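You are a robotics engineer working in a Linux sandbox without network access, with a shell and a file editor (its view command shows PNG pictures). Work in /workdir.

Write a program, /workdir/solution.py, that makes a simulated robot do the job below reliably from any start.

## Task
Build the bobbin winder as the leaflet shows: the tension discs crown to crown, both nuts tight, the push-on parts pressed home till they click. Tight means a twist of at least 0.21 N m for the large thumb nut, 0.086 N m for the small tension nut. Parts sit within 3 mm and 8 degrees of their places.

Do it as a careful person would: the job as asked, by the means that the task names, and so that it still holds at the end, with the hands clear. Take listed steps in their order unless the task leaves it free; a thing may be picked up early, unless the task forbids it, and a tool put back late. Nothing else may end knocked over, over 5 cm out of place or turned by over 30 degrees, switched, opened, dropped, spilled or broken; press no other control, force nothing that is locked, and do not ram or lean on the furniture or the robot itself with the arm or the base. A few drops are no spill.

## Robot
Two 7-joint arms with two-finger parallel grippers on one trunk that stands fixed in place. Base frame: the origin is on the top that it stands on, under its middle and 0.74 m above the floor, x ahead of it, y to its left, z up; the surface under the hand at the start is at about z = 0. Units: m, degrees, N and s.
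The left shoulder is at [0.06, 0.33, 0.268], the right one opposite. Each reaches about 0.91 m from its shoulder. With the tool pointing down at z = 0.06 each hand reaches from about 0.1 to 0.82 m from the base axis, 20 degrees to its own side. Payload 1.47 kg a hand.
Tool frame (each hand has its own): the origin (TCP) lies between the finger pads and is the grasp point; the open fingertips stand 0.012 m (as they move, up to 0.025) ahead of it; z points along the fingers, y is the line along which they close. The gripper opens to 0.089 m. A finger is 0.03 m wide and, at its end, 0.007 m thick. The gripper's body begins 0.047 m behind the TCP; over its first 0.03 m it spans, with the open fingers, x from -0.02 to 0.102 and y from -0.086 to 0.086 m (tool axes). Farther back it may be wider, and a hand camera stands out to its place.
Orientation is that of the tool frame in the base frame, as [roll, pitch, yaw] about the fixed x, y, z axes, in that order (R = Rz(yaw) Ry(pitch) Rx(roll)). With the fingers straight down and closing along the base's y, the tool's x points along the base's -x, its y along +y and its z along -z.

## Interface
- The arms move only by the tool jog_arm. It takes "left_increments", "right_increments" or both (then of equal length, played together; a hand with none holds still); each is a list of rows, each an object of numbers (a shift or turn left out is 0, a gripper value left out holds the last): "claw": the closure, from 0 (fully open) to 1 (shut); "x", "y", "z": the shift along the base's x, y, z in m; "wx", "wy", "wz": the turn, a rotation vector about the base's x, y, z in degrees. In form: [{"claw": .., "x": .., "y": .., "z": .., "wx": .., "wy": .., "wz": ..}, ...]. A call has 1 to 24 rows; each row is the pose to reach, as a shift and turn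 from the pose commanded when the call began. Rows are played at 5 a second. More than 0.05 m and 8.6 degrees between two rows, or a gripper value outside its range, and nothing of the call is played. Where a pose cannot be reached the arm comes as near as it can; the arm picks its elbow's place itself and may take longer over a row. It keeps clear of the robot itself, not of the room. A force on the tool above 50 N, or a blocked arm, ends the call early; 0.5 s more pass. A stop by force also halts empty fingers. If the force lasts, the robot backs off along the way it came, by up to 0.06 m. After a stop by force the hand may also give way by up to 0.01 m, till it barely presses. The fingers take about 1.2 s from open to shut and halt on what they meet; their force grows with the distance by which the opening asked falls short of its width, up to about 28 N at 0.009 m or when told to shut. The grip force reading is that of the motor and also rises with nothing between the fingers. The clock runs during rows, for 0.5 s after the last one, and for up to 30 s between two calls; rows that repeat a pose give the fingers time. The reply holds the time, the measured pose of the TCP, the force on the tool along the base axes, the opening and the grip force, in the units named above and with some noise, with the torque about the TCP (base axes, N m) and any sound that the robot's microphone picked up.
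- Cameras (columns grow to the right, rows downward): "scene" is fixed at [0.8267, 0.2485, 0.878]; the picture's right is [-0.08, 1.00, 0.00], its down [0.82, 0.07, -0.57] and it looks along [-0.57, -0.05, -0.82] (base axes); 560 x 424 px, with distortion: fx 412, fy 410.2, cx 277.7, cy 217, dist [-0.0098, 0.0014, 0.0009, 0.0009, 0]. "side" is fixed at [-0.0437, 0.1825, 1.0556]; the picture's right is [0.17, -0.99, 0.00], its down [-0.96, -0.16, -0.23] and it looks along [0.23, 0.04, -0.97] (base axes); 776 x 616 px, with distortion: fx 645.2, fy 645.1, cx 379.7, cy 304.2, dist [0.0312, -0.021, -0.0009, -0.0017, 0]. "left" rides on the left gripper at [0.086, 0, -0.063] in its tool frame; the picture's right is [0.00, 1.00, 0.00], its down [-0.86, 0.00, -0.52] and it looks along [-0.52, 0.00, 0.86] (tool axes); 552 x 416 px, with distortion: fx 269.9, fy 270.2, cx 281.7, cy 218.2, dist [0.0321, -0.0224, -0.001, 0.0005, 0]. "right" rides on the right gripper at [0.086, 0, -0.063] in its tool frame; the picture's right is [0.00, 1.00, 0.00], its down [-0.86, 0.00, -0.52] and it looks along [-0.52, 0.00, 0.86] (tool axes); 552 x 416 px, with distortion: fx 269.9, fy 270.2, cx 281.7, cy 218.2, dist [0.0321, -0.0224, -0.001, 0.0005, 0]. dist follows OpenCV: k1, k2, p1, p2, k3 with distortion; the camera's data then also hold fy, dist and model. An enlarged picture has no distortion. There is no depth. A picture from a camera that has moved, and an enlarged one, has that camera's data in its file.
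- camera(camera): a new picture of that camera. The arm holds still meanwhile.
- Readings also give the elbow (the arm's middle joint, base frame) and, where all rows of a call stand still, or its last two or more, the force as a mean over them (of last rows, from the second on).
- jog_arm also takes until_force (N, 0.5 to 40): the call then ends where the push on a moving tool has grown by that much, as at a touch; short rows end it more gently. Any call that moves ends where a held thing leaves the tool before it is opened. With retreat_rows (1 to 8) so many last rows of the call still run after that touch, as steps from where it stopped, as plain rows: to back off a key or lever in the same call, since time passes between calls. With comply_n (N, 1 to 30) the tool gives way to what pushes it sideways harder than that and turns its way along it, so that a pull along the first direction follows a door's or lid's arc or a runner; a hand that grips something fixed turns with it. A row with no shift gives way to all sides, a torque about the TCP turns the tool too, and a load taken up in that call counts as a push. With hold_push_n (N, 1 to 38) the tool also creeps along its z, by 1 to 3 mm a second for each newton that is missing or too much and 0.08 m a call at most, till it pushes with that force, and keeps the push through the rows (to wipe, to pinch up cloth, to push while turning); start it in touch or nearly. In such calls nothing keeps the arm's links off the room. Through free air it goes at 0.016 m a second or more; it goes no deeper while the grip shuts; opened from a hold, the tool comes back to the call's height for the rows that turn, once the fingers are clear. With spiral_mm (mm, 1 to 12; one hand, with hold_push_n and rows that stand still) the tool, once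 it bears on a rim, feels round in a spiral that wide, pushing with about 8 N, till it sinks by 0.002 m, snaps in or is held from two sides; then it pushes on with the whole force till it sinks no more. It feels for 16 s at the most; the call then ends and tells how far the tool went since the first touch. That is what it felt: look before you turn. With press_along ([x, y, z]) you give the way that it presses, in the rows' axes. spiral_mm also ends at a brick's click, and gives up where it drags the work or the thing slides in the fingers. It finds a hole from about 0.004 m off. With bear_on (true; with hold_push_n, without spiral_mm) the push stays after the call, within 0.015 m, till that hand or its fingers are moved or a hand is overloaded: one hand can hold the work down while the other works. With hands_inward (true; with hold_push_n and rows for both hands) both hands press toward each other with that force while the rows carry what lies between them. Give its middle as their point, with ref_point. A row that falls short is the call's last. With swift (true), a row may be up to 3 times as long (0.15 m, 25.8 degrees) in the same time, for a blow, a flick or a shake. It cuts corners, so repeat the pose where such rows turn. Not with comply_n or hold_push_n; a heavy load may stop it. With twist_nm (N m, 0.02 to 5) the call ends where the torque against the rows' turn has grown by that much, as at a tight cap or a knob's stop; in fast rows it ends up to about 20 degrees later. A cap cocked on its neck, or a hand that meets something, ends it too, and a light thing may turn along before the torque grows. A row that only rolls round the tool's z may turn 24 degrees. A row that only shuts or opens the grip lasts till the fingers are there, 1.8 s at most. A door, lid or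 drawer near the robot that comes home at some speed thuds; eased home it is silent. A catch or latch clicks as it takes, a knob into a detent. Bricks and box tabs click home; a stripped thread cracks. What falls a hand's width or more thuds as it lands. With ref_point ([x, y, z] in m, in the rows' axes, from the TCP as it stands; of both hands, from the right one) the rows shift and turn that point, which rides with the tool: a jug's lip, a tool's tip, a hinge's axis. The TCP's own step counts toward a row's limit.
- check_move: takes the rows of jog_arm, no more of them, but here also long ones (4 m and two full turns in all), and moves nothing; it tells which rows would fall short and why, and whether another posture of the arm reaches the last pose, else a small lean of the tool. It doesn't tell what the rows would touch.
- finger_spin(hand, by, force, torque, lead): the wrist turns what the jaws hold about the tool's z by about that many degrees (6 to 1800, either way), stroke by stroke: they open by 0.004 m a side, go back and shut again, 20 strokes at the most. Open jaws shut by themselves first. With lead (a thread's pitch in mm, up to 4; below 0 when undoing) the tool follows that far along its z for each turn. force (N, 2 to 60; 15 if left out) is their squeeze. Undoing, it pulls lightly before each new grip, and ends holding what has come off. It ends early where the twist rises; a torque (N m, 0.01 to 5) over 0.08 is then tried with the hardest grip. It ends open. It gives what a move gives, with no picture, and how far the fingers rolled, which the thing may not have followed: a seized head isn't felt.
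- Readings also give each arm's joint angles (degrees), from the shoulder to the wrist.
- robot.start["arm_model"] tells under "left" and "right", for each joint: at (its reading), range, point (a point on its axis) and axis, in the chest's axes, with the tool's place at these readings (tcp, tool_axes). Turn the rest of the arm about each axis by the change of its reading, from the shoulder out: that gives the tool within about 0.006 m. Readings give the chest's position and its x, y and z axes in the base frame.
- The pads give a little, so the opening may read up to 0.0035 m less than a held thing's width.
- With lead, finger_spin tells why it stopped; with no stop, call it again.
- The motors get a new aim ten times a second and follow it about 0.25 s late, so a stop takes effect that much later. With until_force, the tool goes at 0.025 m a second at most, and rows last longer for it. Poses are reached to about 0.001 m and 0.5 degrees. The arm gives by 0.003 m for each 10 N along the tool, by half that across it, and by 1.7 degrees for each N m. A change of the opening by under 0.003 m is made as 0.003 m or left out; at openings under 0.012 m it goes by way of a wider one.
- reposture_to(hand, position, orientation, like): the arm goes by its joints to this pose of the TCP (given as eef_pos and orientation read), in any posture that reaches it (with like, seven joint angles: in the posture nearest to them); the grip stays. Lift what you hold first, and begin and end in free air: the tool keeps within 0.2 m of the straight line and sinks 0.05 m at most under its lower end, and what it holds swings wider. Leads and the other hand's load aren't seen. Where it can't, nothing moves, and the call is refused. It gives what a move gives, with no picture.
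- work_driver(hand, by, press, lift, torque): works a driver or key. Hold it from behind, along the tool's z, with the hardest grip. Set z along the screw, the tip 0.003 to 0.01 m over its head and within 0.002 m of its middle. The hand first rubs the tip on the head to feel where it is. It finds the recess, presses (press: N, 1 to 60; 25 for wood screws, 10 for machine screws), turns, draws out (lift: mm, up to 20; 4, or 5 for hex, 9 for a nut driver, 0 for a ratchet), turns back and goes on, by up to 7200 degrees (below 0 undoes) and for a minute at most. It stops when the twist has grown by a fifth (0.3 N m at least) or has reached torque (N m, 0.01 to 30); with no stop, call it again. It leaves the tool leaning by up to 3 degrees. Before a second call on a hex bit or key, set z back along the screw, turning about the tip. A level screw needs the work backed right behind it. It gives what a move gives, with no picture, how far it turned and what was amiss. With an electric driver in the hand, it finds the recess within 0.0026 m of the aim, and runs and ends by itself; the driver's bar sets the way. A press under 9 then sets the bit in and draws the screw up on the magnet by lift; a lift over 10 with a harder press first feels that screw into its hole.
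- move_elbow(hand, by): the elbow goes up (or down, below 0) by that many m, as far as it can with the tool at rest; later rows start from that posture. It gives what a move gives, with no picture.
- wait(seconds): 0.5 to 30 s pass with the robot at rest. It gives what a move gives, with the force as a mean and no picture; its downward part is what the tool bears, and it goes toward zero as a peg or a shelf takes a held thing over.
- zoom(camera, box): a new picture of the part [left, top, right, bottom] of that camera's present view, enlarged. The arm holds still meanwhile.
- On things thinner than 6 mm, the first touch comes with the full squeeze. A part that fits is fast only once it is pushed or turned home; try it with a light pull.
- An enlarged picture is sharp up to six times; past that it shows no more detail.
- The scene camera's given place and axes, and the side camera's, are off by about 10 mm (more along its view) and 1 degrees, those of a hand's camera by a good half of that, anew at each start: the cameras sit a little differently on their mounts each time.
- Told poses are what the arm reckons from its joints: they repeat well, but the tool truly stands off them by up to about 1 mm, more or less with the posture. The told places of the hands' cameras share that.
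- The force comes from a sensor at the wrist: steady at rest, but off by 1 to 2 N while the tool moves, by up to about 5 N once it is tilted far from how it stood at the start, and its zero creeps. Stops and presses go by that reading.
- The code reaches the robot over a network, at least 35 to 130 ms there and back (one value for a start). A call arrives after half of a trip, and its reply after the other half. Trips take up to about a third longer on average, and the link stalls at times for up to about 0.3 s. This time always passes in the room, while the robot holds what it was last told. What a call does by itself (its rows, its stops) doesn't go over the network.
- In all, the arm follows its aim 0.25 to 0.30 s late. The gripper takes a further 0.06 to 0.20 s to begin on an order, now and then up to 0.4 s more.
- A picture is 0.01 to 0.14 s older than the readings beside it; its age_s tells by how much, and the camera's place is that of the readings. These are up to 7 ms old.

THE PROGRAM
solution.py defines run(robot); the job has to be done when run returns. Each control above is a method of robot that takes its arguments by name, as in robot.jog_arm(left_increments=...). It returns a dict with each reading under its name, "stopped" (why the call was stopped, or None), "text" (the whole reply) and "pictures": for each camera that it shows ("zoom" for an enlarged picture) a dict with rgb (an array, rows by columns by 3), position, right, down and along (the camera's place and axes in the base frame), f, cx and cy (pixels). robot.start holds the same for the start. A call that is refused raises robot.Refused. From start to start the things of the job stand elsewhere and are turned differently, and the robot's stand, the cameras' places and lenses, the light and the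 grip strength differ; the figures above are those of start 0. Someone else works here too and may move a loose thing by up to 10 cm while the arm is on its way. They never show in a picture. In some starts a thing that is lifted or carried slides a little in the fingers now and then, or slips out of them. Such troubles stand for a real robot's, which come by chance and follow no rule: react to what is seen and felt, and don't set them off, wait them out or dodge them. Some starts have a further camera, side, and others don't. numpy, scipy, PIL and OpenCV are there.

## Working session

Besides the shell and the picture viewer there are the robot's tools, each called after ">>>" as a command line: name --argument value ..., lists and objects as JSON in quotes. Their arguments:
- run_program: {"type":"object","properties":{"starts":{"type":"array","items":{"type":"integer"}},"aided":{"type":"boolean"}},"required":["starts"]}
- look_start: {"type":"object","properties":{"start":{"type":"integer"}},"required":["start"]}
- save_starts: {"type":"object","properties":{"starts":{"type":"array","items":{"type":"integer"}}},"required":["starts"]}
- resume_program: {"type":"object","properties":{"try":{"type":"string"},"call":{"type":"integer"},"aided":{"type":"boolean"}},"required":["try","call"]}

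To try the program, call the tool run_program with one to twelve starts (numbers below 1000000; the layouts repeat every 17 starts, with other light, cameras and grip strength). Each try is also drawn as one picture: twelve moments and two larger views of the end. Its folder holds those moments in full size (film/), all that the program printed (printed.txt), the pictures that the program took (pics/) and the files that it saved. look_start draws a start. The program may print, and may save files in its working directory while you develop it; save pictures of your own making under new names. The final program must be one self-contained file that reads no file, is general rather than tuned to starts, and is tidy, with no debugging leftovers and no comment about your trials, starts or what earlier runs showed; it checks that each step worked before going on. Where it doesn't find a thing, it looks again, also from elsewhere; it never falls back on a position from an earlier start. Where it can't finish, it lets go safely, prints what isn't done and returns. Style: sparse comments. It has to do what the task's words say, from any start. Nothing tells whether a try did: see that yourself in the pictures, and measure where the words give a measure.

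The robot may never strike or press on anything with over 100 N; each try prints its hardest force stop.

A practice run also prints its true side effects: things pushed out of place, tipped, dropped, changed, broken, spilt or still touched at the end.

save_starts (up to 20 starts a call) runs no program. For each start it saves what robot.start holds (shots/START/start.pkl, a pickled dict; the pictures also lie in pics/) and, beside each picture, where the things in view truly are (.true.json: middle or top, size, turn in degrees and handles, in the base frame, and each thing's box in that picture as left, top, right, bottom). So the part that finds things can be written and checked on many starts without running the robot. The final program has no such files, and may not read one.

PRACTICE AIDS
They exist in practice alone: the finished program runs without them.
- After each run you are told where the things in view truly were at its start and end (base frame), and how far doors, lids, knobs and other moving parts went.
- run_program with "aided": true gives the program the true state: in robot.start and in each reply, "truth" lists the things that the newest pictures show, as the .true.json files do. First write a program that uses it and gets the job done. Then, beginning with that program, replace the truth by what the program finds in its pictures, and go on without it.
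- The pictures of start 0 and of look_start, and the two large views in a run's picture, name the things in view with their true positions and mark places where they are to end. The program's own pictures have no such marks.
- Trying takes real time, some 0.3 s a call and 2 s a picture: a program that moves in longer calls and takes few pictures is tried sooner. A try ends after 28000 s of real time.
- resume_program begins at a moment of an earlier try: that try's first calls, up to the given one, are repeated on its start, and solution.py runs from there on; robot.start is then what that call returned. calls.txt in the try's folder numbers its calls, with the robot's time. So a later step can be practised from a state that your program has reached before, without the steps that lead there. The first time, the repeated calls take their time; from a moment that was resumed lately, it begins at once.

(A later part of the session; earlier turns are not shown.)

```bash
cd /workdir; python3 - <<'E'
import glob
from PIL import Image, ImageDraw
d='runs/065_start191/pics/'
ids=[697,704,714,718,723,724,734,741,748,757,758,795,802,822,826,831,837,852,858,859,867,874,888,894,899,905,913,919,920,925,932,947,953,958,965,985,988,993,1000,1014,1020,1028,1034,1043,1047,1048]
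W,H,C=230,174,8
s=Image.new('RGB',(W*C,H*((len(ids)+C-1)//C)))
for i,n in enumerate(ids):
    im=Image.open(glob.glob(d+f'{n:03d}_*.png')[0]).convert('RGB'); im.thumbnail((W,H)); ImageDraw.Draw(im).text((3,3),str(n),fill='cyan'); s.paste(im,(i%C*W,i//C*H))
s.save('v/b.png')
E
cat src/20_arm.py
```

```text
# ---------------------------------------------------------------- moving

Block = namedtuple('Block', 'pose half rounding')
Option = namedtuple('Option', 'cost hand tag width pose hover joints low_joints')
FULL_OPENING = 89
SELF_CLEARANCE = 18  # about how near the robot lets its parts come to each other
NOTHING = np.zeros((0, 4))
JOINT_STIFFNESS = np.array([790, 1140, 1140, 1540, 450, 550, 220])  # N m a radian

# Spheres round the links of the right arm as it stands straight up: link, x, y, z from its foot, radius.
ARM_SPHERES = np.array([
    [0, 15, 0, 62, 64], [0, 0, 0, 120, 50], [1, 0, 0, 180, 50], [1, 0, 0, 225, 50], [1, 0, -4, 268, 54],
    [2, 0, 76, 268, 50], [2, 0, 80, 320, 46], [2, 0, 76, 378, 48], [2, 0, 0, 380, 50], [2, 0, 0, 445, 46],
    [3, 5, 0, 500, 46], [3, 52, 5, 561, 48], [4, 52, -70, 561, 44], [4, 20, -75, 605, 40],
    [4, -20, -70, 655, 44], [4, -25, 0, 660, 46], [4, -25, 0, 715, 42], [5, -25, 0, 760, 42],
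    [5, -25, -35, 800, 38], [5, -25, -65, 850, 34], [5, -25, -62, 904, 42], [6, -25, 0, 904, 42],
    [6, -65, 0, 905, 42], [6, -101, 0, 890, 44], [6, -101, 0, 950, 42]], float)
ARM_LINK = ARM_SPHERES[:, 0].astype(int)


def cylinder(foot, radius, height):
    return Block(foot @ frame(height / 2 * Z), (0, 0, height / 2), radius)


def box(base, low, high):
    low, high = np.array(low, float), np.array(high, float)
    return Block(base @ frame((low + high) / 2), (high - low) / 2, 0)


MAST = [cylinder(frame(), 50, 45), cylinder(frame(), 38, 92), box(frame(), (-120, -25, 88), (72, 25, 108)),
        cylinder(frame((0, 0, 100), -16.7 * Y), 21, 800), box(frame(), (-330, -110, 820), (-100, 110, 1000))]
BULGE = cylinder(frame((15.5, 0, 20)), 63.5, 80)
FOOT = [cylinder(frame(), 64, 12), BULGE, box(frame(), (-92, -26, 0), (0, 26, 48))]


def distances(blocks, spheres):
    """The gap from each sphere (x, y, z, radius) to the nearest of the blocks."""
    gaps, centres = np.full(spheres.shape[:-1], 150.0), spheres[..., :3].reshape(-1, 3)
    low, high = centres.min(0, initial=1e4) - 150, centres.max(0, initial=-1e4) + 150
    for pose, half, rounding in blocks:
        if norm(np.clip(place_of(pose), low, high) - place_of(pose)) > sum(half) + rounding:
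            continue
        local = abs((spheres[..., :3] - place_of(pose)) @ pose[:3, :3]) - half
        x, y, z = np.moveaxis(local, -1, 0)
        across = np.hypot(np.maximum(x, 0), np.maximum(y, 0)) + np.minimum(np.maximum(x, y), 0) - rounding
        outside = np.hypot(np.maximum(across, 0), np.maximum(z, 0))
        gaps = np.minimum(gaps, outside + np.minimum(np.maximum(across, z), 0))
    return gaps - spheres[..., 3]


def carried(poses, spheres):
    centres = np.einsum('nij,kj->nki', poses[:, :3, :3], spheres[:, :3]) + place_of(poses)[:, None]
    return np.concatenate([centres, np.broadcast_to(spheres[:, 3:], (*centres.shape[:2], 1))], -1)


def sphere_gap(a, b):
    gaps = norm(a[:, :, None, :3] - b[:, None, :, :3]) - a[:, :, None, 3] - b[:, None, :, 3]
    return gaps.min((1, 2))


def finger_spheres(width):
    tip, y = tip_reach(width), width / 2
    half = [(x, y + 3.5, tip - back, 3.5) for x in (-11.5, -4, 4, 11.5) for back in (3.5, 12)]
    half += [(x, y + 6, tip - back, 6) for x in (-9.5, 0, 9.5) for back in (23, 35)]
    half += [(x, y + out, tip - 0.5, 0.5) for x in (-14.5, 14.5) for out in (0.5, 6.5)]
    return np.vstack([half, np.array(half) * [1, -1, 1, 1]])


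def palm_spheres(width):
    tip, y = tip_reach(width), width / 2
    half = [(0, y + 10, tip - 43, 12), (0, y + 25, tip - 53, 12), (0, y + 38, tip - 65, 13), (0, 31, -59, 24),
            (14, 43, -46, 10), (-14, 43, -46, 10), (14, 16, -46, 10), (-14, 16, -46, 10), (0, 24, -90, 32),
            (0, 16, -122, 40)]
    middle = [(0, 0, -59, 24), (0, 0, -160, 44), (-42, 0, -88, 22), (-42, 0, -106, 22), (92, 0, -72, 27),
              (70, 0, -96, 11), (52, 0, -110, 11), (0, -48, -152, 14)]
    return np.vstack([half, np.array(half) * [1, -1, 1, 1], middle])


def length_of(postures):
    """About how far the hand travels through these postures."""
    return (abs(np.diff(postures, axis=0)) @ [600, 600, 450, 450, 250, 250, 110]).sum()


def downward(yaw, tilt=0):
    """Fingers down with the camera toward yaw; a positive tilt lowers the camera."""
    return frame(turn=yaw * Z) @ frame(turn=tilt * Y) @ frame(turn=180 * X)


class Hand:
    """One arm: its kinematics, its latest readings and what is known of its camera."""

    def __init__(self, start, side):
        model = start['arm_model'][side]
        chest = 1000 * np.array(start['chest position'])
        self.side, self.limits = side, np.radians(model['range']) + [0.07, -0.07]
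        self.points, self.axes = 1000 * np.array(model['point']) + chest, unit(np.array(model['axis'], float))
        tool = frame(1000 * np.array(model['tcp']) + chest)
        tool[:3, :3] = Rotation.from_matrix(np.array(model['tool_axes']).T).as_matrix()
        upright = self.links(-np.radians([model['at']]))[0]
        self.tool = upright[7] @ tool
        self.points = np.array([apply(link, point) for link, point in zip(upright, self.points)])
        self.axes = np.array([link[:3, :3] @ axis for link, axis in zip(upright, self.axes)])
        self.foot, self.sense = self.points[0] * [1, 1, 0], np.sign(self.axes[0, 2])
        self.shape = np.c_[ARM_SPHERES[:, 1:4] * [1, self.sense, 1] + self.foot, ARM_SPHERES[:, 4]]
        self.mount, self.plate, self.hover, self.balked = np.eye(4), None, 0, []
        self.empty()
        self.read(start)
        self.aim = self.pose

    def empty(self):
        self.held, self.held_width, self.grip, self.came_from, self.load = None, 0, None, None, NOTHING

    def read(self, reply):
        if self.side + '_eef_pos' in reply:
            self.pose = frame(1000 * np.array(reply[self.side + '_eef_pos']))
            self.pose[:3, :3] = Rotation.from_euler('xyz', reply[self.side + '_orientation'], True).as_matrix()
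            self.joints = np.radians(reply[self.side + '_joint angles'])
            self.width = 1000 * reply[self.side + '_width']
            self.force = np.array(reply[self.side + '_contact_force'])
            self.torque = np.array(reply[self.side + '_ft_torque'])

    def links(self, joints):
        links = np.tile(np.eye(4), (len(joints), 8, 1, 1))
        for j in range(7):
            cross, step = np.cross(np.eye(3), self.axes[j]), links[:, j + 1]
            angle = joints[:, j, None, None]
            step[:, :3, :3] += np.sin(angle) * cross + (1 - np.cos(angle)) * (cross @ cross)
            step[:, :3, 3] = self.points[j] - step[:, :3, :3] @ self.points[j]
            links[:, j + 1] = links[:, j] @ step
        return links

    def tools(self, joints):
        return self.links(joints)[:, 7] @ self.tool

    def spheres(self, joints):
        links = self.links(joints)[:, ARM_LINK]
        centres = np.einsum('nkij,kj->nki', links[..., :3, :3], self.shape[:, :3]) + place_of(links)
        return np.concatenate([centres, np.broadcast_to(self.shape[:, 3:], (*centres.shape[:2], 1))], -1)

    def hinges(self, links, points):
        """Each joint's axis, and how fast it moves a point that rides on the tool."""
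        axes = np.einsum('njab,jb->nja', links[:, :7, :3, :3], self.axes)
        pivots = np.einsum('njab,jb->nja', links[:, :7, :3, :3], self.points) + place_of(links[:, :7])
        return axes, np.cross(axes, points[:, None] - pivots)

    def give(self):
        """How the tool shifts and turns for each newton that pushes it up."""
        (axes,), (speeds,) = self.hinges(self.links(self.joints[None]), place_of(self.pose)[None])
        angles, along = speeds[:, 2] / 1000 / JOINT_STIFFNESS, axis_of(self.pose)
        return np.r_[angles @ speeds + 0.11 * Z + 0.17 * along[2] * along, np.degrees(angles @ axes)]

    def solve(self, poses, joints, swivel=None, rounds=30):
        """Joint angles for the poses, from a first guess, and which of them got there."""
        joints = np.array(joints, float)
        for count in range(rounds):
            links = self.links(joints)
            tools = links[:, 7] @ self.tool
            turn = Rotation.from_matrix(poses[:, :3, :3] @ tools[:, :3, :3].transpose(0, 2, 1)).as_rotvec()
            error = np.c_[place_of(poses - tools) / 300, turn]
            axes, speeds = self.hinges(links, place_of(tools))
            slopes = np.concatenate([speeds / 300, axes], 2)
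            step = np.zeros_like(joints)
            if swivel is not None and count < rounds - 6:
                step[:, 2] = 0.7 * (swivel - joints[:, 2])
            rest = error - np.einsum('nj,njk->nk', step, slopes)
            damped = slopes.transpose(0, 2, 1) @ slopes + 1e-3 * np.eye(6)
            step += (slopes @ np.linalg.solve(damped, rest[..., None]))[..., 0]
            joints += step * np.minimum(1, 0.5 / (abs(step).max(1, keepdims=True) + 1e-9))
            joints[:, :6] = np.clip(joints[:, :6], *self.limits[:6].T)
            joints[:, 6] = (joints[:, 6] + np.pi) % (2 * np.pi) - np.pi
        return joints, (norm(error) < 3e-3) & (abs(joints[:, 6]) < self.limits[6, 1])

    def postures(self, poses, swivel):
        wrist = place_of(poses) - 240 * axis_of(poses) - self.foot
        guess = np.tile([0, -0.2, 0, 1.9, 0, 1.4, 0], (len(poses), 1))
        guess[:, 0] = self.sense * np.arctan2(wrist[:, 1], wrist[:, 0]) - 0.8 * swivel
        guess[:, 2] = swivel
        tools = self.tools(guess)
        guess[:, 6] = np.sign(self.axes[6] @ axis_of(self.tool)) * np.arctan2(
            (poses[:, :3, 0] * tools[:, :3, 1]).sum(1), (poses[:, :3, 0] * tools[:, :3, 0]).sum(1))
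        return self.solve(poses, guess, swivel)


class Rig:
    """The robot's controls, with moves planned round the things that are known."""

    def __init__(self, robot):
        self.robot, self.busy, self.snaps, self.still = robot, None, 0, False
        self.hands = [Hand(robot.start, side) for side in ('left', 'right')]
        feet = [block._replace(pose=moved(block.pose, hand.foot)) for hand in self.hands for block in FOOT]
        self.things = {'bench': [box(frame(), (-2000, -2000, -200), (2000, 2000, 0))], 'mast': MAST, 'feet': feet}
        self.random, self.last_seen = np.random.default_rng(0), {}

    def other(self, hand):
        return self.hands[hand is self.hands[0]]

    def call(self, control, **arguments):
        try:
            reply = getattr(self.robot, control)(**arguments)
        except self.robot.Refused as refusal:
            raise Trouble(f'{control} was refused: {refusal}') from refusal
        self.still = control in ('wait', 'zoom')
        self.snaps += any(line.startswith('heard') and ('snap' in line or 'click' in line)
                          for line in reply['text'].splitlines())
        for hand in self.hands:
            hand.read(reply)
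        return reply

    def blocks(self, skip=()):
        return [block for name, blocks in self.things.items() if name not in skip for block in blocks]

    def hand_room(self, poses, width, load=NOTHING, near=(), held=()):
        """The room round a hand; its fingers may touch the things in near, and all of it those in held."""
        fine = carried(poses, np.vstack([finger_spheres(width), load]))
        return np.minimum(distances(self.blocks((*near, *held)), fine).min(1),
                          distances(self.blocks(held), carried(poses, palm_spheres(width))).min(1))

    def arm_room(self, hand, joints, width, other_joints=None):
        """The room between an arm and the things, and between it and the robot itself."""
        links, other = hand.spheres(joints), self.other(hand)
        palm = carried(hand.tools(joints), np.vstack([palm_spheres(width), finger_spheres(width)[::7], hand.load]))
        outer = np.concatenate([links[:, ARM_LINK >= 5], palm], 1)
        moving = np.concatenate([links[:, ARM_LINK >= 2], palm], 1)
        rest = (other.spheres(other.joints[None])[:, ARM_LINK < 2] if other_joints is None
                else self.body(other, other_joints))
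        things = distances(self.blocks(('feet',)), links[:, ARM_LINK >= 2]).min(1) - 10
        return things, np.minimum(sphere_gap(outer, links[:, ARM_LINK <= 2]), sphere_gap(moving, rest))

    def body(self, hand, joints):
        joints = np.atleast_2d(joints)
        hand_shape = np.vstack([palm_spheres(FULL_OPENING), finger_spheres(FULL_OPENING)[::7]])
        return np.concatenate([hand.spheres(joints), carried(hand.tools(joints), hand_shape)], 1)

    def options(self, hand, poses, width, rise=0, costs=0, near=(), held=()):
        """The poses that a hand can take, coming straight down from rise above them; the best first."""
        poses = np.array(poses).reshape(-1, 4, 4)
        costs, rise = np.broadcast_to(costs, len(poses)), np.broadcast_to(rise, len(poses))
        room, found = np.where(norm(place_of(poses) - hand.foot) < 900, 150.0, 0), []
        for share in np.linspace(0, 1, 1 + int(np.ceil(rise.max(initial=0) / 15))):
            index = np.flatnonzero(room > 0.5)
            level = raised(poses, share * rise)[index]
            room[index] = np.minimum(room[index], self.hand_room(level, width, near=near, held=held))
        index = np.flatnonzero(room > 0.5)
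        for swivel in (0, -0.7, 0.7) if len(index) else ():
            hovers = raised(poses, rise)[index]
            high, reached = hand.postures(hovers, swivel)
            low, reached_low = hand.solve(poses[index], high, rounds=8)
            things, robot = np.minimum(self.arm_room(hand, high, width), self.arm_room(hand, low, width))
            gaps, shunned = np.minimum(things, robot), 1 - np.tanh((robot - SELF_CLEARANCE) / 4)
            strain = np.maximum(abs(low - hand.limits.mean(1)) - np.diff(hand.limits).T / 2 + 0.3, 0).sum(1)
            balked = sum((abs(hovers - pose)[:, :3] < (0.2, 0.2, 0.2, 15)).all((1, 2)) for pose in hand.balked)
            cost = (costs[index] + 4 * np.exp(-room[index] / 4) + 4 * np.exp(-np.maximum(gaps, -20) / 15) + 6 * shunned
                    + 4 * strain + 3 * balked + 0.3 * abs(high - hand.joints).max(1) + 0.4 * abs(swivel)
                    + (norm(place_of(hovers) - hand.foot) / 620) ** 6)
            good = reached & reached_low & (gaps > -8) & (abs(high - low).max(1) < 1)
            found += [Option(cost[k], hand, index[k], width, poses[index[k]], hovers[k], high[k], low[k])
                      for k in np.flatnonzero(good)]
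        return sorted(found, key=lambda option: option.cost)

    def route(self, hand, goal):
        """Postures that lead to the goal, as low as the things between allow."""
        def room(joints):
            things, robot = self.arm_room(hand, joints, hand.width, self.other(hand).joints)
            return np.c_[self.hand_room(hand.tools(joints), hand.width, hand.load), things, robot]

        def free(a, b):
            sweep = np.linspace(a, b, int(length_of([a, b]) / 18) + 2)
            return all((room(part) >= need).all() for part in (sweep[::4], sweep))

        ends = np.array([hand.joints, goal])
        need = np.minimum(room(ends).min(0) - 1.5, [12, 10, SELF_CLEARANCE + 7])
        if free(*ends):
            return [goal]
        poses, trees = hand.tools(ends), [[ends[:1]], [ends[1:]]]
        for lift in (25, 55, 90, 140, 220):
            heights = np.maximum(poses[:, 2, 3].min() + lift - poses[:, 2, 3], 0)
            stops, reached = hand.solve(raised(poses, heights), ends, rounds=12)
            good = [reached[k] and free(ends[k], stops[k]) for k in (0, 1)]
            for k in np.flatnonzero(good):
                trees[k].append(np.array([ends[k], stops[k]]))
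            first, last = trees[0][-1], trees[1][-1]
            if any(good) and free(first[-1], last[-1]):
                return [*first[1:], *last[::-1]]
        best, longest = None, np.inf
        for count in range(400):
            first, last = (tree[self.random.integers(len(tree))][-1] for tree in trees)
            share = np.clip(self.random.normal(0.5, [0.3] * 6 + [0.6]), 0, 1)
            via = first + share * (last - first) + self.random.normal(0, min(0.1 + count / 200, 0.5), 7)
            via = np.clip(via, *hand.limits.T)
            if length_of([ends[0], via, ends[1]]) < longest and free(via, via):
                ways = [sorted((np.vstack([path, via]) for path in tree), key=length_of)[:5] for tree in trees]
                first, last = (next((path for path in paths if free(*path[-2:])), None) for paths in ways)
                for tree, path in zip(trees, (first, last)):
                    tree += [] if path is None else [path]
                if first is not None and last is not None and length_of(first) + length_of(last) < longest:
                    best, longest = [*first[1:], *last[-2::-1]], 0.95 * (length_of(first) + length_of(last))
        return best

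    def swing(self, hand, joints, pose=None, halvings=2):
        """Moves the arm by its joints, in shorter legs if need be; where a pose is given, any posture of it will do."""
        start, target = hand.pose, hand.tools(joints[None])[0] if pose is None else pose
        try:
            reply = self.call('reposture_to', hand=hand.side, position=(place_of(target) / 1000).tolist(),
                              orientation=Rotation.from_matrix(target[:3, :3]).as_euler('xyz', True).tolist(),
                              like=np.degrees(joints).tolist())
        except Trouble:
            return (halvings > 0 and self.swing(hand, (hand.joints + joints) / 2, None, halvings - 1)
                    and self.swing(hand, joints, pose, halvings - 1))
        arrived = not reply['stopped'] and norm(place_of(hand.pose - target)) < 10
        hand.aim = target if arrived else hand.pose
        self.check_hold(hand, reply)
        if reply['stopped']:
            way = unit(place_of(target - start))
            self.things['met'] = [cylinder(frame(place_of(hand.pose) + 60 * way - 40 * Z), 40, 80)]
            self.jog(hand, moved(hand.aim, -min(40, norm(place_of(hand.pose - start))) * way))
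            raise Trouble('the arm met something')
        return arrived and (pose is not None or abs(hand.joints - joints).max() < 0.4)

    def travel(self, hand, goal, pose):
        """Takes the arm to a posture through free air, planning anew if a leg fails; tells whether it got there."""
        for _ in range(3):
            stops = self.route(hand, goal)
            if stops is None:
                break
            if all(min(abs(joints - hand.joints).max(), abs(joints - goal).max()) < 0.02 or self.swing(hand, joints)
                   for joints in stops[:-1]):
                return self.swing(hand, goal, pose)
        return False

    def check_hold(self, hand, reply):
        if hand.held and (hand.width < 0.6 * hand.held_width or 'left the tool' in (reply['stopped'] or '')):
            name, self.last_seen[hand.held] = hand.held, place_of(hand.pose @ hand.grip)
            hand.empty()
            raise Trouble(f'the {name} slipped out of the fingers')

    def make_room(self, hand, postures):
        """Parks the other arm out of the way of these postures; tells whether they are clear."""
        other, busy = self.other(hand), self.body(hand, postures).reshape(1, -1, 4)

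        def gap(joints):
            return sphere_gap(self.body(other, joints)[:, 5:], busy)[0]

        if gap(other.joints) < 50:
            poses = [moved(downward(yaw + turn), other.foot + apply(frame(turn=yaw * Z), (reach, 0, height)))
                     for yaw in np.sign(other.foot[1]) * np.arange(-60, 121, 15)
                     for reach, height in ((200, 330), (270, 420), (360, 380)) for turn in range(0, 360, 90)]
            options = [option for option in self.options(other, poses, other.width)[:150]
                       if gap(option.joints) > gap(other.joints) + 8]
            options.sort(key=lambda option: option.cost + 9 * np.exp(-gap(option.joints) / 50))
            any(self.travel(other, option.joints, option.hover) for option in options[:12:3])
        return gap(other.joints) > 3

    def reach(self, options):
        """Goes to the hover of the best option that works out, sets empty jaws for it, and returns that option."""
        failed = []
        for option in sorted(options, key=lambda option: option.cost):
            hand = option.hand
            alike = sum(2 if abs(option.joints - tried.joints).max() < 0.4
                        else norm(turn_between(option.pose, tried.pose)) < 14 for tried in failed if tried.hand is hand)
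            if alike > 1 or len(failed) > 5:
                continue
            clear = self.hand_room(hand.pose[None], option.width, held=('unseen', 'met'))[0] > 0
            if clear and not hand.held and hand.width > option.width + 2:
                self.set_jaws(hand, option.width)
            postures = np.vstack([np.linspace(hand.joints, option.joints, 6), option.low_joints])
            if ((self.make_room(hand, postures) or self.make_room(hand, postures[-2:]))
                    and self.travel(hand, option.joints, option.hover) and self.can_jog(hand, option.pose)):
                self.busy, hand.hover = hand, option.hover[2, 3]
                if not hand.held and abs(hand.width - option.width) > 2:
                    self.set_jaws(hand, option.width)
                return option
            failed.append(option)
            hand.balked.append(option.hover)
        return None

    def rows(self, hand, target, width=None, step=40):
        shift, turn = place_of(target - hand.aim), turn_between(hand.aim, target)
        count = int(np.clip(np.ceil(max(norm(shift) / step, norm(turn) / 8)), 1, 22))
        claw = {} if width is None else {'claw': float(np.clip(1 - width / FULL_OPENING, 0, 1))}
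        return [dict(zip(('x', 'y', 'z', 'wx', 'wy', 'wz'), (np.r_[shift / 1000, turn] * k / count).tolist()), **claw)
                for k in range(1, count + 1)]

    def can_jog(self, hand, target):
        if max(norm(place_of(target - hand.pose)), norm(turn_between(hand.pose, target))) < 3:
            return True
        reply = self.robot.check_move(**{hand.side + '_increments': self.rows(hand, target)})
        return 'fall short' not in reply['text']

    def jog(self, hand, target, width=None, step=40, dwell=0, sidesteps=3, **manner):
        """Moves straight to a target; tells whether something stopped the move.

        Where the robot will not pass so close by one of its columns, the hand goes up or down a little farther off."""
        rows = self.rows(hand, target, width, step)
        reply = self.call('jog_arm', **{hand.side + '_increments': (rows + rows[-1:] * dwell)[:24]}, **manner)
        if reply['stopped']:
            way = unit(place_of(target - hand.aim))
            target = moved(target, way * (way @ place_of(hand.pose - target)))
        slack = 3 + 0.6 * norm(hand.force)
        astray = norm(place_of(hand.pose - target)) > slack or norm(turn_between(hand.pose, target)) > slack
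        hand.aim, rest = hand.pose if astray else target, (target - hand.pose)[2, 3]
        self.check_hold(hand, reply)
        if sidesteps and 'would meet' in reply['text'] and abs(rest) > 1 and norm(hand.force) < 8:
            columns = np.array([0 * Z, *(each.foot for each in self.hands)])
            hand.aim, away = hand.pose, min(place_of(hand.pose) * [1, 1, 0] - columns, key=norm)
            self.jog(hand, moved(hand.aim, 1.2 * unit(away)), sidesteps=0)
            return self.jog(hand, raised(hand.aim, rest), width, step, dwell, sidesteps - 1, **manner)
        return bool(reply['stopped'])

    def set_jaws(self, hand, width):
        self.jog(hand, hand.aim, width, dwell=1)

    def withdraw(self, hand):
        """Goes straight up to the height from which the hand came down."""
        if hand.hover > hand.aim[2, 3] + 1:
            self.jog(hand, raised(hand.aim, hand.hover - hand.aim[2, 3]))

    def ease(self, hand, target, home, floor, limit, twist=0, slow_to=0):
        """Works a hand down the axis of `home`, where the thing that it pushes lies when the tool is at the target.

        The steps are short down to the height slow_to and wherever there is a push. They allow for the arm's give and
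        yield to side forces, and a thing that sticks is twisted to and fro. It ends at the height floor, at a snap,
        or stuck under more than limit(height) newtons, and returns the height.
        """
        grip, rest, give, snaps = inverse(target) @ home, hand.force, hand.give(), self.snaps
        drift, unloaded_drift, before = np.zeros(6), np.zeros(6), np.inf
        for count in range(70):
            (*astray, height), push = place_of(inverse(home) @ hand.pose @ grip), hand.force - rest
            stuck, before = push[2] > 2 and before - height < 0.6, height
            #L log('   ease h %.2f' % height, 'off', np.array(astray), 'F', push, 'drift', drift[:2], 'rot', turn_between(target, hand.pose), 'w %.1f' % hand.width, 'stuck' * int(stuck))
            if push[2] < 7:
                unloaded_drift = drift.copy()
            if height < floor + 0.3 or self.snaps > snaps or push[2] > limit(height) + 4 * (not stuck):
                break
            drift[:2] = np.clip(drift[:2] + 0.12 * push[:2] - 0.5 * home[:2, :2] @ astray, -3, 3)
            free = push[2] < 2 and slow_to > height > max(floor, 0) + 7
            step = height - max(floor, 0) - 3 if free else min(2 - 0.5 * stuck, height - floor)
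            level = place_of(inverse(home) @ hand.aim @ grip)[2] - step
            pose = home @ frame(level * Z, (stuck and push[2] > 5) * (-1) ** count * twist * Z) @ inverse(grip)
            sag = give * [1, 1, 0, 1, 1, 1] * (max(push[2], 0) + stuck * step / give[2])
            if not free:
                self.jog(hand, shifted(pose, drift - sag), dwell=1)
            elif self.jog(hand, shifted(pose, drift), step=4, until_force=4):
                slow_to = place_of(inverse(home) @ hand.pose @ grip)[2] - 4
        if norm(push) > 3:
            self.jog(hand, shifted(home @ frame(height * Z) @ inverse(grip), unloaded_drift), step=4)
        return height

    def zoom(self, hand, point, span):
        """A picture, about span mm high, of a point as the hand's camera sees it now."""
        if not self.still:
            self.call('wait', seconds=0.5)
        picture = self.robot.start['pictures'][hand.side]
        size = np.array(np.shape(picture['rgb'])[1::-1])
        local = apply(inverse(hand.pose @ CAMERA @ hand.mount), point)
        depth = max(local[2], 20)
        half = size / 2 * np.clip(span * picture['f'] / depth / size[1], 1 / 6, 0.99)
        middle = np.clip(local[:2] / depth * picture['f'] + (picture['cx'], picture['cy']), half + 1, size - half - 1)
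        corners = np.r_[middle - half, middle + half].round().astype(int)
        reply = self.call('zoom', camera=hand.side, box=corners.tolist())
        return View(reply['pictures']['zoom'], hand.mount, hand.pose, hand.width)

    def in_sight(self, eyes, point, skip=()):
        """The least gap between the lines of sight to a point and the things in the way."""
        rays = np.atleast_2d(np.array(eyes) - point)
        line = np.atleast_2d(point)[:, None] + rays[:, None] * np.linspace(0.1, 0.8, 22)[:, None]
        line = np.concatenate([line, np.zeros((*line.shape[:2], 1))], -1)
        columns = [cylinder(frame(hand.foot), 52, 320) for hand in self.hands]
        return distances(self.blocks(('bench', 'plate', 'board', *skip)) + columns, line).min(1)
```

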